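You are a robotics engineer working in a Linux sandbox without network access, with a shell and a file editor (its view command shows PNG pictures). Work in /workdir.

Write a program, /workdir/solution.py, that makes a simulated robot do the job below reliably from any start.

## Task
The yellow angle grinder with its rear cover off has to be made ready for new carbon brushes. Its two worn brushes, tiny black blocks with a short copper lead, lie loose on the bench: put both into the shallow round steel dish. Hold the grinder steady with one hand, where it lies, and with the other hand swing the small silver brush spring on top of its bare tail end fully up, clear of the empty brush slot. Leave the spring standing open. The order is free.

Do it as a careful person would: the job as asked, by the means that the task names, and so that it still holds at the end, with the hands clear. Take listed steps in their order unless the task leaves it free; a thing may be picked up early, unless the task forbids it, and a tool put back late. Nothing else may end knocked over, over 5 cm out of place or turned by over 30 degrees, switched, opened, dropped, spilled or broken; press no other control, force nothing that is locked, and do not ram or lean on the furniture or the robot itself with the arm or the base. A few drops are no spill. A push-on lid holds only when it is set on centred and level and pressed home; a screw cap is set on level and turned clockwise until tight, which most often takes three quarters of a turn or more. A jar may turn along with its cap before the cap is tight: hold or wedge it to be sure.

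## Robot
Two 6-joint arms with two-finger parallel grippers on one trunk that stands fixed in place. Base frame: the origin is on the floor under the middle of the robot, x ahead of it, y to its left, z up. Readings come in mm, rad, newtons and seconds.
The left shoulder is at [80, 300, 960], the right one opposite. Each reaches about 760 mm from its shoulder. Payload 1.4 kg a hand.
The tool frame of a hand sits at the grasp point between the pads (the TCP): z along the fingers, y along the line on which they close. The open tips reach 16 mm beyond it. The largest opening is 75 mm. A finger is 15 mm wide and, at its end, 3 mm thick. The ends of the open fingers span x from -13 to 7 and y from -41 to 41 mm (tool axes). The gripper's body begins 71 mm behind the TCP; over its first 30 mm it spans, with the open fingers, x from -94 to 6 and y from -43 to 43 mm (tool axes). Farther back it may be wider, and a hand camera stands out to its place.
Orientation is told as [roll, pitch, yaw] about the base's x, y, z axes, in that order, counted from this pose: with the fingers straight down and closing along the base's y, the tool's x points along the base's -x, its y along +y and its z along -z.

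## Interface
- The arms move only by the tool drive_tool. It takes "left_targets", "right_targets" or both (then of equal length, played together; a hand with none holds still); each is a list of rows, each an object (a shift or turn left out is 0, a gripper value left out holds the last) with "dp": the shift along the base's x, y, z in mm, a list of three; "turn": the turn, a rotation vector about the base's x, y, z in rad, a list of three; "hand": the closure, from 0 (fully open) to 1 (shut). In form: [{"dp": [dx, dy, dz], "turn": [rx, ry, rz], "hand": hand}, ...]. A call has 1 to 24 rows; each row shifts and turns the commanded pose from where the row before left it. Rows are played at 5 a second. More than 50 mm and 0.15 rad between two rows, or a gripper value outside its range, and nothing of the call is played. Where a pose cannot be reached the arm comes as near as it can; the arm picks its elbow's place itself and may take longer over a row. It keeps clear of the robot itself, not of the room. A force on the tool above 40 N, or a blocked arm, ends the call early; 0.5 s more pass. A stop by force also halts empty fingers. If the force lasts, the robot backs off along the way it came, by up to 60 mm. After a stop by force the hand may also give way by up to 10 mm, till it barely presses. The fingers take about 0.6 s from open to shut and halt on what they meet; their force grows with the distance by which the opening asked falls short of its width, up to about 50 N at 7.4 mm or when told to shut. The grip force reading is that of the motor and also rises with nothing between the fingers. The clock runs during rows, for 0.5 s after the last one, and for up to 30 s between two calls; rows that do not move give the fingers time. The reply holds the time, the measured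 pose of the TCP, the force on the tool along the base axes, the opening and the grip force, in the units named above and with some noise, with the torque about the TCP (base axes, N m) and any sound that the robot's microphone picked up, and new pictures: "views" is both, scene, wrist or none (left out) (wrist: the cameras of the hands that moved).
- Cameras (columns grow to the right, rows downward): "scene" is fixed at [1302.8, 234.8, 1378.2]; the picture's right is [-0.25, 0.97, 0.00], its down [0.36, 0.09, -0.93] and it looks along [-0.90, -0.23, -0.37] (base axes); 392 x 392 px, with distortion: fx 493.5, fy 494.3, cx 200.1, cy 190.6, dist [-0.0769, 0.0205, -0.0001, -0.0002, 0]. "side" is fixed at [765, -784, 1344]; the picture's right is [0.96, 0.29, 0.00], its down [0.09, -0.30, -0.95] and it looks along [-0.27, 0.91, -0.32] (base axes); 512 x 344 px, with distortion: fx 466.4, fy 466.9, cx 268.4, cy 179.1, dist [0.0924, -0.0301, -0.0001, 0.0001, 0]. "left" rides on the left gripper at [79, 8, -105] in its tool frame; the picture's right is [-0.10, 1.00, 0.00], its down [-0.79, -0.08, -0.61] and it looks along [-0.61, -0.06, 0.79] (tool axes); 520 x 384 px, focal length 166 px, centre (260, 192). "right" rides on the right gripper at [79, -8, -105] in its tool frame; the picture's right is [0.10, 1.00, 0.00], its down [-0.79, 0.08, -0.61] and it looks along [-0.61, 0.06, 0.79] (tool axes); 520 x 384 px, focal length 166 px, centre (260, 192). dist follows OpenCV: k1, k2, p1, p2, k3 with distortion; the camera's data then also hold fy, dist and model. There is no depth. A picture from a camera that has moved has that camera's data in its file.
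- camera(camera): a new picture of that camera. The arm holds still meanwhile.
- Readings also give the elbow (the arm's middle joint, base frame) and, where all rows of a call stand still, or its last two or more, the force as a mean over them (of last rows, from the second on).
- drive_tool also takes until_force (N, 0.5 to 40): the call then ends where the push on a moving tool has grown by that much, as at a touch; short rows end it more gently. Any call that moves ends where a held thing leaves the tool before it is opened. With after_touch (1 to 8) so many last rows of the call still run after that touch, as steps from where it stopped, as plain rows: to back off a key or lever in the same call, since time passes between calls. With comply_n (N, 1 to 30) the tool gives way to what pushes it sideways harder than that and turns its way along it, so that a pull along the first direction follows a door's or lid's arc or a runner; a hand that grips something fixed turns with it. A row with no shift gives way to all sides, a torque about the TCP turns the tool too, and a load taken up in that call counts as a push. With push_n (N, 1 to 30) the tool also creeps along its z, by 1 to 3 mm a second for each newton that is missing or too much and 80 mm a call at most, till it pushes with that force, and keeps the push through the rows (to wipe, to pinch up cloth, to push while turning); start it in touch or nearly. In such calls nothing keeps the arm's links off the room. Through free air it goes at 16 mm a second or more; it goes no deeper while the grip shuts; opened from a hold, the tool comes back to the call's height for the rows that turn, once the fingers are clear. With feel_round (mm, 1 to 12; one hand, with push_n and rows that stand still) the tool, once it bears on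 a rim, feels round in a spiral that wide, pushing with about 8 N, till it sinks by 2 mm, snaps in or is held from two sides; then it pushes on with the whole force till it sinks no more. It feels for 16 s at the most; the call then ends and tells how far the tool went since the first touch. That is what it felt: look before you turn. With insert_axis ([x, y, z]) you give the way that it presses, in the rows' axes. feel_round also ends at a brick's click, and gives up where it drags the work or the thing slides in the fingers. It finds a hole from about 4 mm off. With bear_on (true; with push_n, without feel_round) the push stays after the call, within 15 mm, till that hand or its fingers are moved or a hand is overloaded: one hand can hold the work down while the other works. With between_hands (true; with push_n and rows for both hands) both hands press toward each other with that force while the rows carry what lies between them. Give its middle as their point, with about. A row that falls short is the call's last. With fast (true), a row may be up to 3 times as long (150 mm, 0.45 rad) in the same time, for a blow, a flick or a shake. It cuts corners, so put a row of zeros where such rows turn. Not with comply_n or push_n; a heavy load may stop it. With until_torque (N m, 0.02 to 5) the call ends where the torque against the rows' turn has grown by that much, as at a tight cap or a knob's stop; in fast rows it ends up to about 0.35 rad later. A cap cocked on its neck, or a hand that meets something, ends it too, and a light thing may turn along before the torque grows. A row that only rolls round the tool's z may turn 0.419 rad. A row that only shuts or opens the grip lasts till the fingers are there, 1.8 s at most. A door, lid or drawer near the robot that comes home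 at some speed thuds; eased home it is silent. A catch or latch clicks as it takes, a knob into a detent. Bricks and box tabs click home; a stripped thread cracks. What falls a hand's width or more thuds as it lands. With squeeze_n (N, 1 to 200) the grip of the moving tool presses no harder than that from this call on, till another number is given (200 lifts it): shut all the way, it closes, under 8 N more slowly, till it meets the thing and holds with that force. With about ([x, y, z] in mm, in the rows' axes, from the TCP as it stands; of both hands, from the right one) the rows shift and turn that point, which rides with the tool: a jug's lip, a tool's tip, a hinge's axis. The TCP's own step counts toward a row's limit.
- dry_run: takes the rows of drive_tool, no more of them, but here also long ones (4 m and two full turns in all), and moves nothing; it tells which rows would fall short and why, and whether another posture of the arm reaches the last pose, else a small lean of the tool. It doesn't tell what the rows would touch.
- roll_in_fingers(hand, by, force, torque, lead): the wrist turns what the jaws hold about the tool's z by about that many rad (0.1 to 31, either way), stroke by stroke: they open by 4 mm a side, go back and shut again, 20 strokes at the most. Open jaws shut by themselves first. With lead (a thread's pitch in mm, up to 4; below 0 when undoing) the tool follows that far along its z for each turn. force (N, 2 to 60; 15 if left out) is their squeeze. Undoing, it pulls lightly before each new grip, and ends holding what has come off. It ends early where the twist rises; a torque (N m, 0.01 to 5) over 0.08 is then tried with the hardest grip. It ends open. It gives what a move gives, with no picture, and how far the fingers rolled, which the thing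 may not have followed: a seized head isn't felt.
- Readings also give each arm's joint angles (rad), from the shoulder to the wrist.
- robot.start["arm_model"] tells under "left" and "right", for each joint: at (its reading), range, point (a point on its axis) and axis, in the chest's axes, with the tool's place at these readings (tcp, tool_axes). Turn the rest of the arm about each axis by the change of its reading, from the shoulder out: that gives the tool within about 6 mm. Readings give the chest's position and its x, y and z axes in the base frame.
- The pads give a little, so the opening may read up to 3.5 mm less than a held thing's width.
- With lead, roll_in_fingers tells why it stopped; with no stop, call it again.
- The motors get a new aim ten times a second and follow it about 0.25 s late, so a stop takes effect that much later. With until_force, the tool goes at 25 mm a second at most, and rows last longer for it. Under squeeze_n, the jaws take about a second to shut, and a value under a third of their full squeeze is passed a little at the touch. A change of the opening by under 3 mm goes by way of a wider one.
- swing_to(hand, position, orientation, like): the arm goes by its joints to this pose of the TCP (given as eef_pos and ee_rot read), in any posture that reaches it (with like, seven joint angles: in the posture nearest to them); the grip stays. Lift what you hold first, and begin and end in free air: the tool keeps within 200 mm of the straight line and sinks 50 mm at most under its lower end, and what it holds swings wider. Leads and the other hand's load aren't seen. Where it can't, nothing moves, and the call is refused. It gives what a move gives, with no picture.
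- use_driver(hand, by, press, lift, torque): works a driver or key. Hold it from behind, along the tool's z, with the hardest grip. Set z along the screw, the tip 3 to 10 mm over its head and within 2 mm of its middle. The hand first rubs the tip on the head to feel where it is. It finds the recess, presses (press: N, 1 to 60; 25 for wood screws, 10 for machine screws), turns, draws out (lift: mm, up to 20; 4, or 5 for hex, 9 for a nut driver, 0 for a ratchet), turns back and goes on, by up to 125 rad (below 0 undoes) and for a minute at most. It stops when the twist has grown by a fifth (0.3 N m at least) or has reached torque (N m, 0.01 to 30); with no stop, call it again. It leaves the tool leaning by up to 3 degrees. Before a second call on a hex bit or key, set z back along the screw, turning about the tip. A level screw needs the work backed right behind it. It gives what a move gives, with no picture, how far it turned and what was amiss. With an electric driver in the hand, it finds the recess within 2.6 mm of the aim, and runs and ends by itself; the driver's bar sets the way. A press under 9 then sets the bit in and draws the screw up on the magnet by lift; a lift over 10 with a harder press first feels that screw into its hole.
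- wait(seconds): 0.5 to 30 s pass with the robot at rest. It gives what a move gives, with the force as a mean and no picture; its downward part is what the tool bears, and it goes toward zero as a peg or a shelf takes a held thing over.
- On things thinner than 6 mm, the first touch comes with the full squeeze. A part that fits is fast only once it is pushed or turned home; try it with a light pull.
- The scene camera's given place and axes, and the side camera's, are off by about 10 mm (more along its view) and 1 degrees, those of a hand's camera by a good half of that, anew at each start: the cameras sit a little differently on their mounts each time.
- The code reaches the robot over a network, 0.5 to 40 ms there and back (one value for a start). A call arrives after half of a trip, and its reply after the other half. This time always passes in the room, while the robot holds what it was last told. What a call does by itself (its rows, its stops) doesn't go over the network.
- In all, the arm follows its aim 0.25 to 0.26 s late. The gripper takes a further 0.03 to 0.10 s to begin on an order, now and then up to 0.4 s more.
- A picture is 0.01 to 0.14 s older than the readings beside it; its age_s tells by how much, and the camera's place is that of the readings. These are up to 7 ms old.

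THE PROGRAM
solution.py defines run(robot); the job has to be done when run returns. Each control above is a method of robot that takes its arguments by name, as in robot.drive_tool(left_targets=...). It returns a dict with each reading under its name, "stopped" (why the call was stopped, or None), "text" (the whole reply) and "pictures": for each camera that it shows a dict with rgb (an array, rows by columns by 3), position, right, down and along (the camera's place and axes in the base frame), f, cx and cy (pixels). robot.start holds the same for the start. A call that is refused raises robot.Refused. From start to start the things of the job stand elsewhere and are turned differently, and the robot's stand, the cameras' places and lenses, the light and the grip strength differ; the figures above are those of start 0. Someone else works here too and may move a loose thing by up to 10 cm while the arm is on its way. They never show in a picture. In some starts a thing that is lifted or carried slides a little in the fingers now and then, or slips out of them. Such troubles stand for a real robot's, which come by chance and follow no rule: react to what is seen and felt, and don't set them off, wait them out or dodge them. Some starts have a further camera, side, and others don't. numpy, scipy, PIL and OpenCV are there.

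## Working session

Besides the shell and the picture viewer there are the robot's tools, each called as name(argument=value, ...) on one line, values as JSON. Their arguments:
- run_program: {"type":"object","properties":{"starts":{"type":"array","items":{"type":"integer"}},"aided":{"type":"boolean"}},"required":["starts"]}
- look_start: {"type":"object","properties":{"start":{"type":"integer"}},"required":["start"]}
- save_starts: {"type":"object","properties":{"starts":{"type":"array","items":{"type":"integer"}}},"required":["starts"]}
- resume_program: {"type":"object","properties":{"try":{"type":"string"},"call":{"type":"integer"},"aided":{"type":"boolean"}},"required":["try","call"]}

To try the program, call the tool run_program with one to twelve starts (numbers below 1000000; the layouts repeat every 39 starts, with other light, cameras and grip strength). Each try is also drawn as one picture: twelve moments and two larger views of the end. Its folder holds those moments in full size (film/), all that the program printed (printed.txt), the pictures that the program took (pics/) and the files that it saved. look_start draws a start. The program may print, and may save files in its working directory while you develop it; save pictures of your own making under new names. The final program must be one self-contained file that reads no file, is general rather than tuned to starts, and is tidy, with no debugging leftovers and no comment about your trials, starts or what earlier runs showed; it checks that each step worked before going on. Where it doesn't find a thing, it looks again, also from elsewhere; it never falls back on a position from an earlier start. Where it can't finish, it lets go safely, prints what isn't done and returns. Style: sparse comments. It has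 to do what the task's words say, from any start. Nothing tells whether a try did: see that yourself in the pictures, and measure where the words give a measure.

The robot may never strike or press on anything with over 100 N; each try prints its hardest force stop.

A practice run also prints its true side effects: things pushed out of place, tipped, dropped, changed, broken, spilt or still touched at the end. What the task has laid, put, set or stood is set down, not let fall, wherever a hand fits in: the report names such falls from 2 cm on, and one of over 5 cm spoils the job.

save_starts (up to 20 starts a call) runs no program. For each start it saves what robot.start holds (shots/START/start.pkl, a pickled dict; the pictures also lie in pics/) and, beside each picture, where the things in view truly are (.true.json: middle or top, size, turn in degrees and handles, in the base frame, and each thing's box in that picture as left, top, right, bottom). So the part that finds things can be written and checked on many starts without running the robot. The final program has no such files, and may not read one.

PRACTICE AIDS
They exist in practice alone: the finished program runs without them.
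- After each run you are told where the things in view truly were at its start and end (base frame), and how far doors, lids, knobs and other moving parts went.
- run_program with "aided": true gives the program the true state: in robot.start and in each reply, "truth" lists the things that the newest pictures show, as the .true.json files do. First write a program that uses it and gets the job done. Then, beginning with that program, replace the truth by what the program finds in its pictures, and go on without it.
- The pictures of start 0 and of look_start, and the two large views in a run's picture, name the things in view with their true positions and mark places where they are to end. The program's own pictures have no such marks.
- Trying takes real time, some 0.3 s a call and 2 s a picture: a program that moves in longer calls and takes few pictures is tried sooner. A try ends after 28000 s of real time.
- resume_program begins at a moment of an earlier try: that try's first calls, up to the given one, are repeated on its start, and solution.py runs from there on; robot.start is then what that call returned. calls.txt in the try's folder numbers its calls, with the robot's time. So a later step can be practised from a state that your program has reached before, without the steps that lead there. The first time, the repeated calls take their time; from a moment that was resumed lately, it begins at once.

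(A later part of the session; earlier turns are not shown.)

```bash
cd /workdir; cat dev/build.py; echo ------; cat dev/hooks.py; echo -----; cat dev/o.py; echo ----; cat dev/ver.py
```

```text
import sys,glob,re
src='\n\n'.join(open(f).read().rstrip('\n')+'\n' for f in sorted(glob.glob('/workdir/src/*.py')))
if sys.argv[1]=='final': src=''.join(l for l in src.splitlines(True) if not l.rstrip().endswith('#dbg'))
else: src+=open('/workdir/dev/hooks.py').read()
if len(sys.argv)>2: src+=open(sys.argv[2]).read()
compile(src,'s','exec');open('/workdir/solution.py','w').write(src);print(src.count('\n'),'lines')
------


# ---- development hooks
import pickle as _pk, copy as _copy
np.set_printoptions(precision=1, suppress=True, linewidth=200)
class _Rec:
    def __init__(s, robot):
        s.r = robot; s.start = robot.start; s.Refused = robot.Refused; s.log = [robot.start]; s.calls = [None]
    def __getattr__(s, n):
        f = getattr(s.r, n)
        def g(**kw):
            r = f(**kw); s.log.append(r); s.calls.append((n, kw))
            if r["stopped"] or "out of reach" in r["text"]: print("[call %d: %s]" % (len(s.log) - 1, r["stopped"] or "reach"), end=" ")
            return r
        return g
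_D = {"keep": [], "trace": []}
def _plain(o):
    if isinstance(o, (Arm, View, Area, Survey, Room, Rig)):
        if id(o) not in _D["memo"]:
            d = _D["memo"][id(o)] = {"__class__": type(o).__name__}
            d.update({k: _plain(v) for k, v in o.__dict__.items() if k not in ("robot", "sift", "yellow", "contrast", "foreign", "light", "reply")})
        return _D["memo"][id(o)]
    if type(o) in (list, tuple): return type(o)(_plain(x) for x in o)
    return o
def _dump(o, name):
    _D["memo"] = {}
    _pk.dump(_plain(o), open(name, "wb"))
def KEEP(*a): _D["keep"].append(a)
def SNAP(rig, arm):
    if "snaps" in _D: _D["snaps"].append(rig.look(arm))
def TRACE(t): _D["trace"].append("%d:%s" % (len(_D["rig"].robot.log) - 1, t))
def MARK(name, rig=None):
    if rig: _D["rig"] = rig; return
    print("<%s call %d>" % (name, len(_D["rig"].robot.log) - 1))
    if name != "withdraw" and name != "open_spring": _dump(_D["rig"], name + ".pkl")
def _finish(rec):
    _dump([_D["rig"], _D["keep"], _D["trace"]], "end.pkl")
    _pk.dump(([{k: v for k, v in r.items() if k != "pictures"} for r in rec.log], rec.calls), open("log.pkl", "wb"))
_run = run
def run(robot):
    import contextlib, io, re
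    rec = _Rec(robot); out = io.StringIO()
    try:
        with contextlib.redirect_stdout(out): _run(rec)
    finally:
        t = out.getvalue(); open("dbg.txt", "w").write(t)
        print("drags %d leads %d pinches %d shut %s releases %d hold %s pushes %s watch %s" % (t.count("dragged"), t.count("lead 0") + t.count("lead 1"), t.count("pinch cost"), " ".join(re.findall(r"shut (\S+)", t)), t.count("down ["),
              " ".join(re.findall(r"hold \[.*?\] \[.*?\] (\S+)", t)), " ".join(re.findall(r"after (\d+)", t)), " ".join(re.findall(r"watch \[.*?\] \S+ (\S+)", t))), *[m[:70] for m in re.findall(r"\[call.*|Not done.*|body anew.*", t)], sep="\n")
        _finish(rec)
def _load(name, robot=None):
    memo = {}
    def back(o):
        if isinstance(o, dict) and "__class__" in o:
            if id(o) not in memo:
                x = memo[id(o)] = object.__new__(globals()[o["__class__"]])
                x.__dict__.update({k: back(v) for k, v in o.items() if k != "__class__"})
                if isinstance(x, Arm): x.calibration = np.r_[x.calibration, np.zeros(UNKNOWNS - len(x.calibration))]; x.way = np.zeros(6); x.gripping = getattr(x, "gripping", False)
                if isinstance(x, View) and not hasattr(x, 'errors'): x.errors = x.arm.errors(x.q)
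                if isinstance(x, View): x.light = np.log(x.rgb.astype(np.float32).mean(2) + 10)
                if isinstance(x, Survey): x.sift = Survey(x.arms).sift
                if isinstance(x, Rig): x.robot = robot; _D["rig"] = x
            return memo[id(o)]
        if type(o) in (list, tuple): return type(o)(back(x) for x in o)
        return o
    return back(_pk.load(open(name, "rb")))
def _resume(run, call, robot, name="stow_brushes"):
    rig = _load("/workdir/runs/%s/%s.pkl" % (run, name), robot)
    log, calls = _pk.load(open("/workdir/runs/%s/log.pkl" % run, "rb"))
    for arm in rig.arms:
        arm.read(log[0]); P, R = arm.forward(arm.q)[:2]
        for r, (n, kw) in zip(log[1:call + 1], calls[1:]):
            if n != "drive_tool": continue
            arm.read(r)
            for row in kw.get(arm.name + "_targets", []): P, R = P + row["dp"], turn(row.get("turn", [0, 0, 0])) @ R
            if arm.name + "_targets" in kw and (r["stopped"] or "out of reach" in r["text"]): P, R = arm.forward(arm.q)[:2]
        aim = arm.q.copy()
        for _ in range(8):
            p, r, pts, ax = arm.forward(aim)
            J = np.vstack([np.cross(ax, p - pts).T, ax.T * 300]); aim = aim + np.linalg.solve(J.T @ J + np.eye(6), J.T @ np.r_[P - p, 300 * turn_vector(R @ r.T)])
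        arm.aim = arm.home if np.abs(aim - arm.home).max() < 1e-3 else aim
    return rig
-----
import sys,glob,pickle,time,json
src='\n\n'.join(open(f).read() for f in sorted(glob.glob('/workdir/src/*.py')))+open('/workdir/dev/hooks.py').read()
exec(compile(src,'sol','exec'))
load=lambda run,name='end':_load(glob.glob('/workdir/runs/%s*/%s.pkl'%(run,name))[0])
def logs(run): return pickle.load(open(glob.glob('/workdir/runs/%s*/log.pkl'%run)[0],'rb'))
def crop(v,c,half=150,n=700,gamma=.7):
    z=unit(c-v.position);x=unit(np.cross(z,UP));y=np.cross(z,x);t=np.linspace(-half,half,n)
    im=cv2.remap(v.rgb,v.project(c+t[None,:,None]*x+t[:,None,None]*y).astype(np.float32),None,cv2.INTER_CUBIC)[:,:,::-1]
    def pr(Q):
        d=Q-v.position;d=d/(d@z)[:,None]*np.linalg.norm(c-v.position);return (np.c_[d@x,d@y]+half)/(2*half)*n
    return (255*(im/255)**gamma).astype(np.uint8),pr
def sheet(ims,w,name='m1.png'):
    ims=ims+[ims[0]*0]*(-len(ims)%w);cv2.imwrite('/workdir/dev/'+name,np.vstack([np.hstack(ims[k:k+w]) for k in range(0,len(ims),w)]))
def truths(s):
    T={}
    for f in glob.glob('/workdir/shots/%d/pics/*.true.json'%(s%39)):
        d=json.load(open(f));d=d if isinstance(d,list) else d.get('things',d)
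        for t in d: T[t['name']]=t
    return T
resume=_resume
----
import sys
exec(open('/workdir/dev/o.py').read())
ims=[]
for run in sys.argv[1:]:
    rig,keep,trace=load(run)
    ws=[k for k in keep if len(k)==3]
    row=[]
    for views,pose,fit in (ws[0],ws[-1]):
        c=on_grinder(pose,[[-2,-6,0]])[0]
        v=min(views,key=lambda v:np.linalg.norm(v.position-c)/max(0.2,unit(v.position-c)[2])**.5)
        row.append(crop(v,c,24,200)[0])
    vs=[v for v in rig.survey.views if unit(v.position-rig.room.dish)[2]>0.6 and v.sample(rig.room.dish[None]+[0,0,-26])[1][0]]
    c=rig.room.dish+[0,0,-26]
    v=min(vs[-6:],key=lambda v:np.linalg.norm(v.position-c))
    im=crop(v,c,62,200)[0];cv2.putText(im,run[-8:],(3,14),0,.5,(0,0,255),1);row.append(im)
    ims+=row
sheet(ims,6)
```

```bash
cd /workdir; cp -r src dev/src_v7; python dev/build.py final; cat src/a_core.py
```

```text
1620 lines
"""Put the worn brushes into the dish, then hold the grinder and open its brush spring.

All lengths are in mm and all angles in rad.  The arms' readings are off by
several degrees, so each arm is calibrated against its own camera as it goes.
"""
import functools

import cv2
import numpy as np
from scipy import ndimage, signal, sparse
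from scipy.optimize import least_squares, minimize
from scipy.sparse.csgraph import connected_components
from scipy.spatial import cKDTree
from scipy.spatial.transform import Rotation

UP = np.array([0.0, 0.0, 1.0])
FINGERS_DOWN = np.diag([-1.0, 1.0, -1.0])
MAX_OPENING, PUSH_OPENING, FINGER_SPHERES, UNKNOWNS = 75.0, 26.0, 46, 21
# Along a finger: z, half its thickness, and the x of its slanted edge.
FINGER_SECTIONS = [(13, 2, -7), (7, 2.5, -10), (0, 3.2, -13), (-8, 4, -20), (-17, 5, -30), (-27, 6.3, -42),
                   (-38, 7.7, -55), (-50, 9.2, -70), (-62, 11, -86)]
FINGERTIP_OUTLINE = np.array([[-5.5, 0, 14.3], [5.5, 0.3, 15.3], [5.5, 2.5, 15.3], [7.5, 6, -4.7]])

PINCH_POINT, PINCH_OPENINGS, TIP_END, TIP_HALF_WIDTH = np.array([0.5, 0, 12.0]), (12.0, 22.0), 15.5, 5.5
DRAG_OPENING, DRAG_STROKE, DRAG_BOW = 30.0, 54.0, np.radians(7)
# The cost of a plan that cannot be carried out.
BARRED = 100.0

WORKSPACE = (260, -560), (900, 520)
# First looks of the right hand, mirrored for the left: bearing, reach and height; swing, lean and roll.
LOOKS = [(0.3, 350, 1120, -0.7, 1.3, -1.0), (0.1, 470, 1100, 0.6, 0.6, -1.2), (0.1, 510, 1110, 0.3, 0.6, -1.5),
         (0.0, 660, 1120, 0.5, 1.3, -1.1), (0.5, 540, 1110, -0.2, 0.8, -1.5), (0.45, 500, 1100, 0.0, 0.7, 0.0),
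         (0.4, 510, 1120, -0.6, 0.7, 1.3), (0.7, 510, 1120, -0.3, 1.2, 1.5), (0.0, 380, 1110, 0.6, 0.7, 1.5)]
DISH_RADIUS, DISH_HEIGHT, DISH_FLOOR = 74.0, 41.0, 14.0
TRAVEL_GAP, RELEASE_HEIGHT, RELEASE_OPENING = 32.0, DISH_FLOOR + 16, 13.0
# Weights of the log colours, and the limits of their sum.
MATERIALS = {"brass": ([0.9, 0.7, -0.9], (-0.3, 1)), "gold": ([0, 1, -1], (-0.1, 0.6)),
             "carbon": ([-1.2, -0.4, 0.6], (-0.1, 0.8)), "copper": ([1, -1.25, 0.25], (0, 1))}
# The brushes, from the middle of the terminal: the block's middle, its half size, and the course of the lead.
BRUSH_FORMS = [([-7.6, 0, -10.7], [4, 2.5, 2], [[-6.5, 0, -8.7], [-6.3, 0, -2.3], [-4.8, 0, -0.3], [-2.5, 0, 0]]),
               ([-8.8, 0, -8.1], [5.3, 2.5, 4], [[-3.5, 0, -7.1], [-1.8, 0, -6.7], [-0.2, 0, -5.1], [0.2, 0, -2.5]])]
TERMINAL_HALF_SIZE, TERMINAL_WIDTH = np.array([1.9, 2.4, 1.9]), 5.4

# The grinder's frame: the origin is the top of the spring's post, y runs toward the gear head.
GRINDER_TILT, POST_HEIGHT = np.radians(8.6), 53.0
GRINDER_AXIS = np.array([-5.0, 0.0, -25.5])
BODY_SECTIONS = np.array([[-60, 17, 28], [-40, 18, 30], [-20, 20, 32], [15, 33, 33], [32, 33, 33],
                          [50, 33, 33], [68, 33, 33], [82, 33, 33], [114, 35, 42]], float)
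BODY_END, HEAD_GRIP = 123.0, (-5, 182, -15)
SPRING_SHUT, SPRING_SWING, SPRING_LENGTH, SPRING_LEVEL = np.radians(-118.5), np.radians(80), 10.1, -0.5
SPRING_OPEN, PUSH_END, FINGERTIP_THICKNESS = np.radians(74), 7.3, 2.8
# Patches on top of the tail: x from and to, y from and to, z, and how much red they show.
HOLDER_PATCHES = [(-9, 0, -5.8, -5.7, -2.8, 1), (-9, 0, -15.8, -15.7, -2.8, 1), (-9, -8.9, -14.4, -6, -2.8, 1),
                  (-0.5, -0.4, -14.4, -6, -2.8, 1), (-7.15, -2, -13.8, -7, -2.8, 0), (-8.4, -1, -17.8, -17.7, -2.8, 0),
                  (-11, -10.9, -14.4, -6, -2.8, 0), (1.5, 1.6, -14.4, -6, -2.8, 0), (-0.3, 0, 0, 0.1, 0, 1)]
TAIL_PATCHES = HOLDER_PATCHES + [(-18.5, -16, -26, 1, -4.3, 1), (6, 8.5, -22, 1, -4.3, 1), (-20, 10, -27.5, -26, -7, 1),
                                 (-13, 3, -22, -19, -6.8, 0), (-8, -4, -3, 0, -6, 0)]


class Failure(Exception):
    """A step could not be carried out."""


# ---------------------------------------------------------------- geometry

def turn(vector):
    return Rotation.from_rotvec(vector).as_matrix()


def turn_vector(matrix):
    return Rotation.from_matrix(matrix).as_rotvec()


def unit(v):
    return v / np.linalg.norm(v, axis=-1, keepdims=True)


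def wrap(angle):
    return (angle + np.pi) % (2 * np.pi) - np.pi


def heading(angle):
    return np.stack([np.cos(angle), np.sin(angle), np.zeros_like(angle)], -1)


def skew(v):
    s = np.zeros(v.shape[:-1] + (3, 3))
    s[..., 0, 1], s[..., 0, 2], s[..., 1, 2] = -v[..., 2], v[..., 1], -v[..., 0]
    return s - np.swapaxes(s, -1, -2)


def grid(*axes):
    return np.stack(np.meshgrid(*axes, indexing="ij"), -1).reshape(-1, len(axes))


def box(middle, half_size, step):
    """Points that fill a box."""
    return middle + grid(*(np.linspace(-h, h, max(2, 1 + round(2 * h / step))) for h in half_size))


def polyline(corners):
    return np.vstack([np.linspace(a, b, 4, endpoint=False) for a, b in zip(corners, corners[1:])])


def attitude(azimuth, lean, roll=0.0):
    """Tool axes with the fingers leaning out of the vertical toward the azimuth."""
    angles = np.stack(np.broadcast_arrays(azimuth, -np.asarray(lean), -np.asarray(roll)), -1)
    return Rotation.from_euler("ZYZ", angles).as_matrix() @ FINGERS_DOWN


# -------------------------------------------------------------------- arms

class Arm:
    """Kinematics of one arm, and what has been learnt about its errors."""

    BACKLASH = np.radians([0.13, 0, 0, 0, 0, 0])

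    def __init__(self, start, name):
        self.name = name
        model = start["arm_model"][name]
        chest, axes = np.array(start["chest position"]), np.array(start["chest axes"])
        self.joints = [i for i, a in enumerate(model["axis"]) if np.any(a)]
        self.zero = np.array(model["at"])[self.joints]
        self.limits = np.array(model["range"])[self.joints]
        self.points = np.array(model["point"])[self.joints] @ axes + chest
        self.axes = unit(np.array(model["axis"])[self.joints] @ axes)
        self.tcp = np.array(model["tcp"]) @ axes + chest
        self.tool = turn(turn_vector((np.array(model["tool_axes"]) @ axes).T))
        p, a = self.points, self.axes
        wrist = p[5] + a[5] * ((p[4] - p[5]) @ a[5])
        self.wrist_in_tool = (wrist - self.tcp) @ self.tool
        self.lengths = [np.linalg.norm(v) for v in (p[2] - p[1], p[3] - p[2], wrist - p[3])]
        self.shape_zero = self._shape(self.tcp, self.tool)[0]
        self.signs = np.sign([wrap(self._shape(*self.forward(self.zero + 0.05 * e)[:2])[0]
                                   - self.shape_zero) @ e for e in np.eye(6)])

        self.q, self.play = self.zero, np.zeros(6)
        self.read(start)
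        self.play = np.zeros(6)
        picture = start["pictures"][name]
        position, rotation = self.forward(self.q)[:2]
        camera = turn(turn_vector(np.array([picture[k] for k in ("right", "down", "along")]).T))
        self.focal, self.centre = picture["f"], np.array([picture["cx"], picture["cy"]]) - 0.5
        self.picture_shape = picture["rgb"].shape[:2]
        self.lens_nominal = (picture["position"] - position) @ rotation, rotation.T @ camera
        # Joint offsets, sag under gravity, shift and turn of the camera on its mount, shift of the hand.
        self.calibration = np.zeros(UNKNOWNS)
        self.aim = self.home = self.q.copy()
        self.way, self.gripping = np.zeros(6), False

    def read(self, reply):
        self.position = np.array(reply[self.name + "_eef_pos"])
        self.rotation = Rotation.from_euler("xyz", reply[self.name + "_ee_rot"]).as_matrix() @ FINGERS_DOWN
        self.opening = reply[self.name + "_gripper_width"]
        self.force = np.array(reply[self.name + "_force"])
        q = np.array(reply[self.name + "_joint angles"])[self.joints]
        position, rotation, points, axes = self.forward(q)
        jacobian = np.vstack([np.cross(axes, position - points).T / 0.1, axes.T / 1e-3, np.eye(6) / 1e-3])
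        error = np.r_[(self.position - position) / 0.1, turn_vector(self.rotation @ rotation.T) / 1e-3, np.zeros(6)]
        q = q + np.linalg.lstsq(jacobian, error, rcond=None)[0]
        self.q, self.play = q, np.clip(self.play - (q - self.q), -self.BACKLASH, self.BACKLASH)

    def forward(self, q):
        """Tool position and axes, and each joint's point and axis."""
        rotation, shift, points, axes = np.eye(3), np.zeros(3), [], []
        for point, axis, step in zip(self.points, self.axes, turn(self.axes * (q - self.zero)[:, None])):
            points.append(rotation @ point + shift)
            axes.append(rotation @ axis)
            shift = shift + rotation @ (point - step @ point)
            rotation = rotation @ step
        return rotation @ self.tcp + shift, rotation @ self.tool, np.array(points), np.array(axes)

    def _shape(self, position, rotation):
        """The six geometric angles of the arm for tool poses, and the cosine of the elbow's bend."""
        upper, fore, hand = self.lengths
        wrist = position + rotation @ self.wrist_in_tool - self.points[0]
        azimuth = np.arctan2(wrist[..., 1], wrist[..., 0])
        out, side = heading(azimuth), heading(azimuth + np.pi / 2)
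        x, z = rotation[..., 0], rotation[..., 2]
        lean = np.arctan2((z * out).sum(-1), -z[..., 2])
        shoulder = self.points[1] - self.points[0]
        r = np.hypot(wrist[..., 0], wrist[..., 1]) - np.hypot(*shoulder[:2]) - hand * np.sin(lean)
        h = wrist[..., 2] - shoulder[2] + hand * np.cos(lean)
        stretch = (r * r + h * h - upper ** 2 - fore ** 2) / (2 * upper * fore)
        bend = np.arccos(np.clip(stretch, -1, 1))
        rise = np.arctan2(r, h) - np.arctan2(fore * np.sin(bend), upper + fore * np.cos(bend))
        across = unit(np.cross(side, z))
        roll = np.arctan2((x * np.cross(z, across)).sum(-1), (x * across).sum(-1))
        swing = np.arcsin(np.clip((z * side).sum(-1), -1, 1))
        return np.stack([azimuth, rise, bend, np.pi - lean - rise - bend, swing, roll], -1), stretch

    def inverse(self, position, rotation):
        """Motor angles that truly bring the tool to these poses (roughly, if many), and their margin to the limits."""
        shift = self.calibration[18:]
        shape, stretch = self._shape(position - shift, rotation)
        q = self.zero + self.signs * wrap(shape - self.shape_zero) - self.calibration[:6] - self.play
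        if q.ndim == 1:
            wanted = self.zero + self.signs * wrap(self._shape(position, rotation)[0] - self.shape_zero)
            for _ in range(6):
                q = q + np.clip(0.85 * (wanted - self.true_angles(q)), -0.04, 0.04)
        # The larger the shift, the sooner a straightening arm becomes erratic.
        straightest = np.minimum(0.975, 1 - np.abs(heading(shape[..., 0]) @ shift) / 160)
        margin = np.minimum(q - self.limits[:, 0], self.limits[:, 1] - q).min(-1)
        return q, np.minimum(margin, (straightest - stretch) * 2)

    def errors(self, q):
        """What each unknown of the calibration adds to these motor angles."""
        position, rotation, points, axes = self.forward(q)
        load = np.cross(position + rotation @ [-45.0, 0.0, -110.0] - points, -UP)
        sag = (load * axes).sum(1) / [400, 400, 400, 130, 55, 55]
        jacobian = np.hstack([np.cross(axes, position - points), 300 * axes])
        shift = jacobian @ np.linalg.solve(jacobian.T @ jacobian + 64 * np.eye(6), np.eye(6, 3))
        return np.hstack([np.eye(6), np.diag(sag), np.zeros((6, 6)), shift])

    def true_angles(self, q):
        return q + self.errors(q) @ self.calibration + self.play

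    def pose(self, q=None):
        return self.forward(self.true_angles(self.q if q is None else q))[:2]

    def locate(self, point):
        position, rotation = self.pose()
        return position + rotation @ point

    def lens(self):
        """The camera's place and axes in the tool frame."""
        place, axes = self.lens_nominal
        return place + self.calibration[12:15], axes @ turn(self.calibration[15:18])

    def free_mask(self, opening):
        """The part of the camera's picture that the hand itself does not hide."""
        mask, (place, axes) = np.full(self.picture_shape, 255, np.uint8), self.lens()
        finger = np.array([[8, -2, 18], [-8, -2, 18], [8, 5, 18], [12, 24, -62], [14, 22, -76], [-92, -4, -66]])
        parts = [grid([-95, 12], [-50, 50], [-88, -62]), grid([-80, -8], [-35, 35], [-150, -85])]
        for part in parts + [(finger + [0, opening / 2, 0]) * [1, side, 1] for side in (-1, 1)]:
            local = (part - place) @ axes
            pixels = local[:, :2] / np.maximum(local[:, 2:], 10) * self.focal + self.centre
            cv2.fillConvexPoly(mask, cv2.convexHull(pixels.round().astype(np.int32)), 0)
        return mask

    def raised(self, q, angle):
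        """The same posture, lifted at the shoulder."""
        return q - angle * self.signs[1] * np.eye(6)[1]

    def reach(self, point):
        return np.hypot(*(point - self.points[0])[:2])

    def azimuth(self, point):
        d = np.asarray(point) - self.points[0]
        return np.arctan2(d[..., 1], d[..., 0])


# ------------------------------------------------- pictures and calibration

class View:
    """A picture of a hand camera and the place it was taken from."""

    def __init__(self, arm, picture):
        self.arm, self.rgb, self.f, self.centre = arm, picture["rgb"], arm.focal, arm.centre
        self.q, self.opening, self.errors = arm.q + arm.play, arm.opening, arm.errors(arm.q)
        self.play = np.zeros(6)
        self.place()
        self.free = arm.free_mask(arm.opening)
        self.light = np.log(self.rgb.astype(np.float32).mean(2) + 10)

    def yellow(self):
        red, green, blue = cv2.split(self.rgb.astype(np.float32))
        return np.clip((np.minimum(red, 1.4 * green) - blue) / (red + 25) * 4 - 1.2, 0, 1)

    def contrast(self):
        """For each material, how much more like it each pixel is than its surroundings."""
        ratio = np.log((self.rgb + np.float32(10)) / (cv2.medianBlur(self.rgb, 41) + np.float32(10)))
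        return {name: (ratio @ np.float32(weights)).clip(*limits) for name, (weights, limits) in MATERIALS.items()}

    def foreign(self):
        """How surely each pixel shows something other than the bench around it."""
        small = cv2.resize(self.rgb, None, fx=0.25, fy=0.25, interpolation=cv2.INTER_AREA)
        bench = cv2.resize(cv2.medianBlur(small, 25), self.rgb.shape[1::-1])
        ratio = np.log((cv2.GaussianBlur(self.rgb.astype(np.float32), (0, 0), 0.6) + 4) / (bench + 4.0))
        blue, bright = ratio[..., 2] - ratio[..., 0], ratio.mean(2)
        sign = np.max([blue / 0.16, -blue / 0.35, np.abs(bright) / 0.8], 0).clip(0, 1)
        return ndimage.grey_closing(sign.astype(np.float32), 3)

    def place(self):
        """Update the pose; return its derivatives by the joints' play and by the calibration."""
        arm = self.arm
        self.tool_position, self.tool_rotation, points, axes = arm.forward(self.q + self.errors @ arm.calibration + self.play)
        place, lens = arm.lens()
        self.position = self.tool_position + self.tool_rotation @ place
        self.rotation = self.tool_rotation @ lens
        by_joint = np.vstack([np.cross(axes, self.position - points).T, axes.T])
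        by_calibration = by_joint @ self.errors
        by_calibration[:3, 12:15], by_calibration[3:, 15:18] = self.tool_rotation, self.rotation
        return by_joint, by_calibration

    def project(self, points):
        local = (points - self.position) @ self.rotation
        depth = np.maximum(local[..., 2:], 1e-3)
        return local[..., :2] / depth * self.f + self.centre

    def rays(self, pixels):
        plane = (pixels - self.centre) / self.f
        return unit(np.concatenate([plane, np.ones_like(plane[..., :1])], -1) @ self.rotation.T)

    def sample(self, points, image=None):
        """Values of the picture at these points, and whether each point is in sight."""
        pixels = self.project(points).astype(np.float32)
        flat = pixels.reshape(-1, 2)
        padded = np.pad(flat, ((0, -len(flat) % 1024), (0, 0))).reshape(-1, 1024, 2)
        image = self.rgb if image is None else image
        values = cv2.remap(image, padded, None, cv2.INTER_LINEAR, borderMode=cv2.BORDER_REPLICATE)
        seen = cv2.remap(self.free, padded, None, cv2.INTER_LINEAR).ravel()[:len(flat)] == 255
        values = values.reshape((-1,) + image.shape[2:])[:len(flat)]
        return values.reshape(pixels.shape[:-1] + image.shape[2:]), seen.reshape(pixels.shape[:-1])

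    def shows(self, points, material):
        return np.multiply(*self.sample(points, self.contrast[material]))

    def on_plane(self, image, area, height):
        """The picture as it falls on a level area (rows along x), and where that area is in sight."""
        (x, y), step = area.corner, area.step
        to_room = np.array([[0, step, x], [step, 0, y], [0, 0, height]]) - np.outer(self.position, UP)
        lens = np.array([[self.f, 0, self.centre[0]], [0, self.f, self.centre[1]], [0, 0, 1]])
        warp = lens @ self.rotation.T @ to_room
        values, free = (cv2.warpPerspective(i, warp, area.shape[::-1], flags=cv2.INTER_LINEAR | cv2.WARP_INVERSE_MAP)
                        for i in (image, self.free))
        rows, columns = np.ogrid[:area.shape[0], :area.shape[1]]
        return values, (free == 255) & (warp[2, 0] * columns + warp[2, 1] * rows + warp[2, 2] > 15)


class Area:
    """A grid of cells over the bench."""

    def __init__(self, low, high, step):
        self.corner, self.step = np.array(low[:2], float), step
        self.shape = tuple(int(n) + 1 for n in (np.array(high[:2]) - self.corner) / step)
        self.xy = self.corner + step * np.moveaxis(np.indices(self.shape), 0, -1)

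    def distance(self, point):
        return np.hypot(self.xy[..., 0] - point[0], self.xy[..., 1] - point[1])

    def blur(self, image, size):
        return cv2.GaussianBlur(np.asarray(image, np.float32), (0, 0), size / self.step)


class Survey:
    """Bundle adjustment of features, camera poses and the arms' calibration."""

    PLAY = np.radians([0.07, 0.04, 0.04, 0.06, 0.1, 0.1])
    SPREAD = np.r_[np.radians([0.8, 0.7, 0.7, 3.5, 2, 2.5]), np.radians([1e-3, 0.4, 0.3, 0.4, 0.2, 0.1]),
                   5, 5, 5, np.radians([0.6, 0.6, 0.2]), 20, 20, 20]

    def __init__(self, arms):
        self.arms = arms
        self.sift = cv2.SIFT_create(1500, contrastThreshold=0.012, edgeThreshold=8, enable_precise_upscale=True)
        self.mean = np.zeros(UNKNOWNS * len(arms))
        self.information = np.diag(np.tile(self.SPREAD, len(arms)) ** -2.0)
        self.views, self.links, self.first = [], [], [0]
        # The errors cancel out at the fingertips where they start, and between the two arms' first joints.
        for k, arm in enumerate(arms):
            position, _, points, axes = arm.forward(arm.q)
            by_calibration = np.cross(axes, position - points).T @ arm.errors(arm.q)
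            self._observe(np.kron(np.eye(len(arms))[k], by_calibration), np.zeros(3), 4)
        self._observe(np.hstack([np.eye(1, UNKNOWNS) * arm.axes[0, 2] for arm in arms]), np.zeros(1), 1e-4)

    def add(self, view):
        grey = cv2.cvtColor(view.rgb, cv2.COLOR_RGB2GRAY)
        grey = (255 * (grey / 255.0) ** 0.7).astype(np.uint8)
        keys, words = self.sift.detectAndCompute(grey, cv2.erode(view.free, np.ones((21, 21), np.uint8)))
        view.pixels = np.array([k.pt for k in keys]).reshape(-1, 2)
        view.words = np.sqrt(words / words.sum(1, keepdims=True)) if keys else np.zeros((0, 128))
        gaps = [np.linalg.norm(v.position - view.position) + 150 * np.linalg.norm(v.rotation - view.rotation)
                for v in self.views]
        for i in np.argsort(gaps)[:8]:
            self.links.append(self._match(self.views[i], view) + [self.first[i], self.first[-1]])
        self.views.append(view)
        self.first.append(self.first[-1] + len(view.pixels))

    def sight_fingers(self, arm):
        """Pin the camera on its mount by where the open fingertips show in its pictures."""
        views = [v for v in self.views if v.arm is arm and v.opening > MAX_OPENING - 2]
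        bright = np.percentile([v.rgb.mean(2) for v in views], 80, axis=0)
        image = ndimage.gaussian_filter(np.log(np.minimum(bright, np.percentile(bright, 60)) + 10), 0.7)
        view, k = views[0], UNKNOWNS * self.arms.index(arm) + 12
        shifts = grid(np.arange(-7, 7, 0.1), np.arange(-7, 7, 0.1))
        for side in (-1, 1):
            outline = (FINGERTIP_OUTLINE + [0, MAX_OPENING / 2, 0]) * [1, side, 1]
            corners = view.project(view.tool_position + outline @ view.tool_rotation.T)
            contrast = np.zeros(len(shifts))
            for a, b in zip(corners, corners[1:]):
                normal = unit((b - a)[::-1] * [1, -1])
                normal *= np.sign(normal @ (a + b - 2 * corners.mean(0)))
                for point in np.linspace(a, b, 9)[1:-1]:
                    outside, inside = (ndimage.map_coordinates(image, (point + n + shifts).T[::-1], order=1)
                                       for n in (normal, -normal))
                    contrast += (outside - inside) / 21
            if contrast.max() < 0.12:
                continue
            place, axes = arm.lens()
            local = (outline[1] - place) @ axes
            by_local = np.c_[np.eye(2), -local[:2] / local[2]] * view.f / local[2]
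            jacobian = np.zeros((2, len(self.mean)))
            jacobian[:, k:k + 6] = by_local @ np.hstack([-axes.T, skew(local)])
            self._observe(jacobian, shifts[contrast.argmax()], 0.4)

    def level(self, slope):
        """Use the knowledge that the bench, which shows with this slope, is level."""
        jacobian = np.zeros((2, len(self.mean)))
        for view in self.views:
            k = UNKNOWNS * self.arms.index(view.arm)
            jacobian[:, k:k + UNKNOWNS] += view.place()[1][3:5] / len(self.views)
        self._observe(jacobian, np.array([-slope[1], slope[0]]), 0.001)

    def _observe(self, jacobian, error, spread):
        error = error + jacobian @ (np.concatenate([arm.calibration for arm in self.arms]) - self.mean)
        self.information = self.information + jacobian.T @ jacobian / spread ** 2
        self.mean = self.mean + np.linalg.solve(self.information, jacobian.T @ error / spread ** 2)

    @staticmethod
    def _match(a, b):
        none = np.zeros((0, 2), int)
        if min(len(a.words), len(b.words)) < 15:
            return none
        likeness = a.words @ b.words.T
        second, best = np.partition(likeness, -2, axis=1)[:, -2:].T
        j = likeness.argmax(1)
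        i = np.nonzero((likeness.argmax(0)[j] == np.arange(len(j))) & (1 - best < 0.62 * (1 - second)) & (best > 0.9))[0]
        j = j[i]
        ra, rb, base = a.rays(a.pixels[i]), b.rays(b.pixels[j]), b.position - a.position
        plausible = np.linalg.norm(ra - rb, axis=1) < 0.15 + np.linalg.norm(base) / 50
        if np.linalg.norm(base) > 30:
            plausible &= (np.abs((unit(np.cross(base, ra)) * rb).sum(1)) < 0.15) & ((ra - rb) @ unit(base) > -0.15)
        i, j = i[plausible], j[plausible]
        if len(i) < 15:
            return none
        _, good = cv2.findEssentialMat((a.pixels[i] - a.centre) / a.f, (b.pixels[j] - b.centre) / b.f,
                                       np.eye(3), cv2.RANSAC, 0.999, 1 / a.f)
        return none if good is None or good.sum() < 14 else np.c_[i, j][good.ravel() > 0]

    def _tracks(self):
        """For each sighting of a feature: its view, its track and its pixel."""
        links, total = np.vstack(self.links), self.first[-1]
        label = connected_components(sparse.coo_matrix((np.ones(len(links)), links.T), (total, total)), False)[1]
        view = np.repeat(np.arange(len(self.views)), np.diff(self.first))
        keep = np.unique(label * len(self.views) + view, return_index=True)[1]
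        keep = keep[np.bincount(label[keep])[label[keep]] >= 2]
        track = np.unique(label[keep], return_inverse=True)[1]
        return view[keep], track, np.vstack([(v.pixels - v.centre) / v.f for v in self.views])[keep]

    def solve(self, rounds=4, doubt=1.5):
        """Refine everything; doubt is the pixel error still believed in the first round."""
        views, n = self.views, len(self.views)
        if not sum(map(len, self.links)):
            return
        index, track, seen = self._tracks()
        count, focal = track.max() + 1, views[0].f
        anchor = np.unique(track, return_index=True)[1]
        origin = np.array([v.position for v in views])[index[anchor]]
        basis = np.array([v.rotation for v in views])[index[anchor]]
        # Each feature is a direction from its first camera and an inverse depth.
        state = np.c_[seen[anchor], np.full(count, 1e-3)]

        def blocks(jacobian, columns, width):
            return sparse.bsr_matrix((jacobian, columns, np.arange(len(columns) + 1)),
                                     shape=(2 * len(columns), width * jacobian.shape[2])).tocsr()

        for step in range(-3, rounds):
            chain = np.zeros((6 * n, 6 * n + len(self.mean)))
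            for i, v in enumerate(views):
                k, rows = 6 * n + UNKNOWNS * self.arms.index(v.arm), slice(6 * i, 6 * i + 6)
                chain[rows, rows], chain[rows, k:k + UNKNOWNS] = v.place()
            axes = np.array([v.rotation.T for v in views])[index]
            base = origin[track] - np.array([v.position for v in views])[index]
            by_state = np.concatenate([basis[track][:, :, :2], base[:, :, None]], 2)
            ray = np.einsum("nij,nj->ni", by_state, state[track]) + basis[track][:, :, 2]
            local = np.einsum("nij,nj->ni", axes, ray)
            depth = np.maximum(local[:, 2:], 0.05)
            error = (seen - local[:, :2] / depth) * focal
            size = np.linalg.norm(error, axis=1)
            scale = max(0.6, doubt * 0.7 ** step) * (30 if step == -3 else 1)
            weight = ((local[:, 2] > 0.05) / np.sqrt(1 + (size / scale) ** 2) / 0.4)[:, None]
            by_ray = (axes[:, :2] - local[:, :2, None] / depth[:, None] * axes[:, 2:]) * (weight * focal / depth)[:, None]
            by_point, residual = by_ray @ by_state, (error * weight).ravel()
            normal = np.tile(np.diag([1.0, 1.0, 1e4]), (count, 1, 1))
            np.add.at(normal, track, by_point.transpose(0, 2, 1) @ by_point)
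            inverse = sparse.bsr_matrix((np.linalg.inv(normal), np.arange(count), np.arange(count + 1))).tocsr()
            points = blocks(by_point, track, count)
            pull = points.T @ residual
            if step >= 0:
                cameras = blocks(np.concatenate([-by_ray * state[track, 2, None, None], by_ray @ skew(ray)], 2), index, n)
                mixed = cameras.T @ points
                reduced = (cameras.T @ cameras - mixed @ inverse @ mixed.T).toarray()
                prior = np.diag(np.r_[np.tile(self.PLAY, n) ** -2.0, np.zeros(len(self.mean))])
                prior[6 * n:, 6 * n:] = self.information
                away = np.concatenate([v.play for v in views] + [arm.calibration for arm in self.arms])
                away[6 * n:] -= self.mean
                covariance = np.linalg.inv(chain.T @ reduced @ chain + prior)
                change = covariance @ (chain.T @ (cameras.T @ residual - mixed @ (inverse @ pull)) - prior @ away)
                pull = pull - mixed.T @ (chain @ change)
                for v, d in zip(views, change[:6 * n].reshape(-1, 6)):
                    v.play += d
                for arm, d in zip(self.arms, change[6 * n:].reshape(-1, UNKNOWNS)):
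                    arm.calibration += d
            state += (inverse @ pull).reshape(-1, 3)
            state[:, 2] = state[:, 2].clip(-1e-4, 0.04)

        for v in views:
            v.place()
            v.support = int(((index == views.index(v)) & (size < 1)).sum())  #dbg
```

run_program(starts=[345,346,347])

```text
start 345: the program ran to its end; ended at 489 s after 338 calls; force stops 0; side effects: none; picture: runs/074_start345/film.png
truly, at the start (base frame, mm): worn carbon brush middle [687.0, -147.0, 927.0], turned -93.0 degrees; steel parts dish middle [665.0, 30.0, 941.0], turned -90.0 degrees; used carbon brush middle [650.0, -126.0, 927.0], turned -90.0 degrees; angle grinder middle [531.0, 132.0, 959.0], turned 0.0 degrees; guard clamp lever middle [509.0, 271.0, 955.0], turned to -0.0 degrees (shut 0.0, open 70.0); solder spool middle [509.0, 392.0, 938.0], turned -90.0 degrees; rear cover middle [530.0, -291.0, 950.0], turned 1.0 degrees; worn grinding disc middle [530.0, 248.0, 938.0], turned -90.0 degrees; disc guard middle [540.0, 219.0, 940.0], turned to -0.0 degrees (shut -40.0, open 40.0); spindle lock button middle [520.0, 207.0, 1002.0], slid to -0.0 (shut 0.0, open 4.0); cover screw middle [519.0, -458.0, 923.0], turned -140.0 degrees; cross-head screwdriver middle [519.0, -113.0, 928.0], turned -66.0 degrees; tape hook middle [603.0, 398.0, 937.0], slid to -0.0 (shut 0.0, open 48.0); grinder switch middle [565.0, 121.0, 963.0], slid to -0.0 (shut 0.0, open 12.0); grinder cord middle [629.0, -381.0, 929.0]; tape measure middle [635.0, 381.0, 937.0], turned -87.0 degrees
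truly, at the end (base frame, mm): worn carbon brush middle [647.0, 68.0, 941.0], turned -114.0 degrees; steel parts dish middle [665.0, 30.0, 941.0], turned -90.0 degrees; used carbon brush middle [679.0, 35.0, 941.0], turned -135.0 degrees; angle grinder middle [531.0, 132.0, 959.0], turned 0.0 degrees; spindle lock button middle [520.0, 207.0, 1002.0], slid to -0.0 (shut 0.0, open 4.0); guard clamp lever middle [509.0, 271.0, 955.0], turned to -0.0 degrees (shut 0.0, open 70.0); rear cover middle [530.0, -290.0, 950.0], turned 2.0 degrees; worn grinding disc middle [530.0, 248.0, 938.0], turned -90.0 degrees; solder spool middle [509.0, 392.0, 938.0], turned -90.0 degrees; disc guard middle [540.0, 219.0, 940.0], turned to -0.0 degrees (shut -40.0, open 40.0); cross-head screwdriver middle [519.0, -112.0, 928.0], turned -67.0 degrees; tape lock slider middle [599.0, 384.0, 937.0], slid to 0.0 (shut 0.0, open 6.0); tape hook middle [603.0, 398.0, 937.0], slid to -0.0 (shut 0.0, open 48.0); grinder switch middle [565.0, 121.0, 963.0], slid to -0.0 (shut 0.0, open 12.0); tape measure middle [635.0, 381.0, 937.0], turned -87.0 degrees; grinder cord middle [629.0, -380.0, 928.0]
truly, parts that move: guard clamp lever turns from 0 (shut) to 70 (open) degrees: -0 at the start, -0 to -0 on the way, -0 at the end; disc guard turns from -40 (shut) to 40 (open) degrees: -0 at the start, -0 to -0 on the way, -0 at the end; spindle lock button slides from 0 (shut) to 4 (open) mm: -0 at the start, -0 to -0 on the way, -0 at the end; tape hook slides from 0 (shut) to 48 (open) mm: -0 at the start, -0 to -0 on the way, -0 at the end; grinder switch slides from 0 (shut) to 12 (open) mm: -0 at the start, -0 to -0 on the way, -0 at the end; tape lock slider slides from 0 (shut) to 6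 (open) mm: 0 at the start, 0 to 0 on the way, 0 at the end; brush box flap turns from 0 (shut) to 130 (open) degrees: -0 at the start, -0 to -0 on the way, -0 at the end; spare switch rocker turns from -10 (shut) to 10 (open) degrees: -10 at the start, -10 to -10 on the way, -10 at the end

start 346: the program ran to its end; ended at 457 s after 323 calls; force stops 0; side effects: none; picture: runs/074_start346/film.png
truly, at the start (base frame, mm): worn carbon brush middle [723.0, -206.0, 927.0], turned -64.0 degrees; steel parts dish middle [669.0, -60.0, 941.0], turned -178.0 degrees; used carbon brush middle [650.0, -226.0, 927.0], turned -90.0 degrees; angle grinder middle [531.0, 32.0, 959.0], turned 0.0 degrees; solder spool middle [509.0, 292.0, 938.0], turned -90.0 degrees; cross-head screwdriver middle [519.0, -213.0, 928.0], turned -66.0 degrees; rear cover middle [530.0, -391.0, 950.0], turned 1.0 degrees; guard clamp lever middle [509.0, 171.0, 955.0], turned to -0.0 degrees (shut 0.0, open 70.0); side handle middle [464.0, 510.0, 941.0], turned 172.0 degrees; worn grinding disc middle [530.0, 148.0, 938.0], turned -90.0 degrees; grinder spindle middle [530.0, 147.0, 940.0], turned to 0.0 degrees (shut 0.0, open 360.0); soldering gun middle [587.0, 507.0, 936.0], turned -103.0 degrees; disc guard middle [540.0, 119.0, 940.0], turned to -0.0 degrees (shut -40.0, open 40.0); spindle lock button middle [520.0, 107.0, 1002.0], slid to -0.0 (shut 0.0, open 4.0); tape measure middle [635.0, 281.0, 937.0], turned -87.0 degrees; cover screw middle [519.0, -558.0, 923.0], turned -140.0 degrees
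truly, at the end (base frame, mm): worn carbon brush middle [666.0, -19.0, 941.0], turned -75.0 degrees; steel parts dish middle [669.0, -60.0, 941.0], turned -178.0 degrees; used carbon brush middle [660.0, -56.0, 941.0], turned -75.0 degrees; angle grinder middle [532.0, 32.0, 959.0], turned 1.0 degrees; solder spool middle [509.0, 292.0, 938.0], turned -90.0 degrees; rear cover middle [530.0, -389.0, 950.0], turned 3.0 degrees; cross-head screwdriver middle [519.0, -212.0, 928.0], turned -67.0 degrees; guard clamp lever middle [508.0, 170.0, 955.0], turned to -0.0 degrees (shut 0.0, open 70.0); spindle lock button middle [520.0, 107.0, 1002.0], slid to -0.0 (shut 0.0, open 4.0); tape lock slider middle [599.0, 284.0, 937.0], slid to 0.0 (shut 0.0, open 6.0); tape hook middle [603.0, 298.0, 937.0], slid to -0.0 (shut 0.0, open 48.0); soldering gun middle [587.0, 507.0, 936.0], turned -103.0 degrees; worn grinding disc middle [529.0, 148.0, 938.0], turned -89.0 degrees; side handle middle [464.0, 510.0, 941.0], turned 172.0 degrees; tape measure middle [635.0, 281.0, 937.0], turned -87.0 degrees; disc guard middle [540.0, 119.0, 940.0], turned to -0.0 degrees (shut -40.0, open 40.0)
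truly, parts that move: guard clamp lever turns from 0 (shut) to 70 (open) degrees: -0 at the start, -0 to -0 on the way, -0 at the end; grinder spindle turns from 0 (shut) to 360 (open) degrees: 0 at the start, 0 to 0 on the way, 0 at the end; disc guard turns from -40 (shut) to 40 (open) degrees: -0 at the start, -0 to -0 on the way, -0 at the end; spindle lock button slides from 0 (shut) to 4 (open) mm: -0 at the start, -0 to -0 on the way, -0 at the end; grinder switch slides from 0 (shut) to 12 (open) mm: -0 at the start, -0 to -0 on the way, -0 at the end; tape lock slider slides from 0 (shut) to 6 (open) mm: 0 at the start, 0 to 0 on the way, 0 at the end; tape hook slides from 0 (shut) to 48 (open) mm: -0 at the start, -0 to -0 on the way, -0 at the end; spare switch rocker turns from -10 (shut) to 10 (open) degrees: -10 at the start, -10 to -10 on the way, -10 at the end

start 347: the program ran to its end; ended at 466 s after 327 calls; force stops 0; side effects: none; picture: runs/074_start347/film.png
truly, at the start (base frame, mm): worn carbon brush middle [609.0, -118.0, 927.0], turned -129.0 degrees; steel parts dish middle [678.0, 42.0, 941.0], turned -166.0 degrees; used carbon brush middle [650.0, -126.0, 927.0], turned -90.0 degrees; angle grinder middle [531.0, 132.0, 959.0], turned 0.0 degrees; guard clamp lever middle [509.0, 271.0, 955.0], turned to -0.0 degrees (shut 0.0, open 70.0); solder spool middle [509.0, 392.0, 938.0], turned -90.0 degrees; rear cover middle [530.0, -291.0, 950.0], turned 1.0 degrees; worn grinding disc middle [530.0, 248.0, 938.0], turned -90.0 degrees; disc guard middle [540.0, 219.0, 940.0], turned to -0.0 degrees (shut -40.0, open 40.0); spindle lock button middle [520.0, 207.0, 1002.0], slid to -0.0 (shut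 0.0, open 4.0); cover screw middle [519.0, -458.0, 923.0], turned -140.0 degrees; cross-head screwdriver middle [519.0, -113.0, 928.0], turned -66.0 degrees; grinder switch middle [565.0, 121.0, 963.0], slid to -0.0 (shut 0.0, open 12.0); grinder cord middle [629.0, -381.0, 929.0]; tape measure middle [635.0, 381.0, 937.0], turned -87.0 degrees; side handle middle [464.0, 610.0, 941.0], turned 172.0 degrees
truly, at the end (base frame, mm): worn carbon brush middle [695.0, 4.0, 939.0], turned -140.0 degrees; steel parts dish middle [678.0, 42.0, 941.0], turned -166.0 degrees; used carbon brush middle [683.0, 51.0, 941.0], turned -87.0 degrees; angle grinder middle [531.0, 132.0, 959.0], turned 0.0 degrees; spindle lock button middle [520.0, 207.0, 1002.0], slid to -0.0 (shut 0.0, open 4.0); guard clamp lever middle [509.0, 271.0, 955.0], turned to -0.0 degrees (shut 0.0, open 70.0); rear cover middle [530.0, -291.0, 950.0], turned 1.0 degrees; worn grinding disc middle [530.0, 248.0, 938.0], turned -90.0 degrees; solder spool middle [509.0, 392.0, 938.0], turned -90.0 degrees; disc guard middle [540.0, 219.0, 940.0], turned to -0.0 degrees (shut -40.0, open 40.0); cross-head screwdriver middle [519.0, -113.0, 928.0], turned -66.0 degrees; tape lock slider middle [599.0, 384.0, 937.0], slid to 0.0 (shut 0.0, open 6.0); tape hook middle [603.0, 398.0, 937.0], slid to -0.0 (shut 0.0, open 48.0); grinder switch middle [565.0, 121.0, 963.0], slid to -0.0 (shut 0.0, open 12.0); tape measure middle [635.0, 381.0, 937.0], turned -87.0 degrees; grinder cord middle [629.0, -381.0, 929.0]
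truly, parts that move: guard clamp lever turns from 0 (shut) to 70 (open) degrees: -0 at the start, -0 to -0 on the way, -0 at the end; disc guard turns from -40 (shut) to 40 (open) degrees: -0 at the start, -0 to -0 on the way, -0 at the end; spindle lock button slides from 0 (shut) to 4 (open) mm: -0 at the start, -0 to -0 on the way, -0 at the end; grinder switch slides from 0 (shut) to 12 (open) mm: -0 at the start, -0 to -0 on the way, -0 at the end; tape lock slider slides from 0 (shut) to 6 (open) mm: 0 at the start, 0 to 0 on the way, 0 at the end; tape hook slides from 0 (shut) to 48 (open) mm: -0 at the start, -0 to -0 on the way, -0 at the end; brush box flap turns from 0 (shut) to 130 (open) degrees: -0 at the start, -0 to -0 on the way, -0 at the end; spare switch rocker turns from -10 (shut) to 10 (open) degrees: -10 at the start, -10 to -10 on the way, -10 at the end
```

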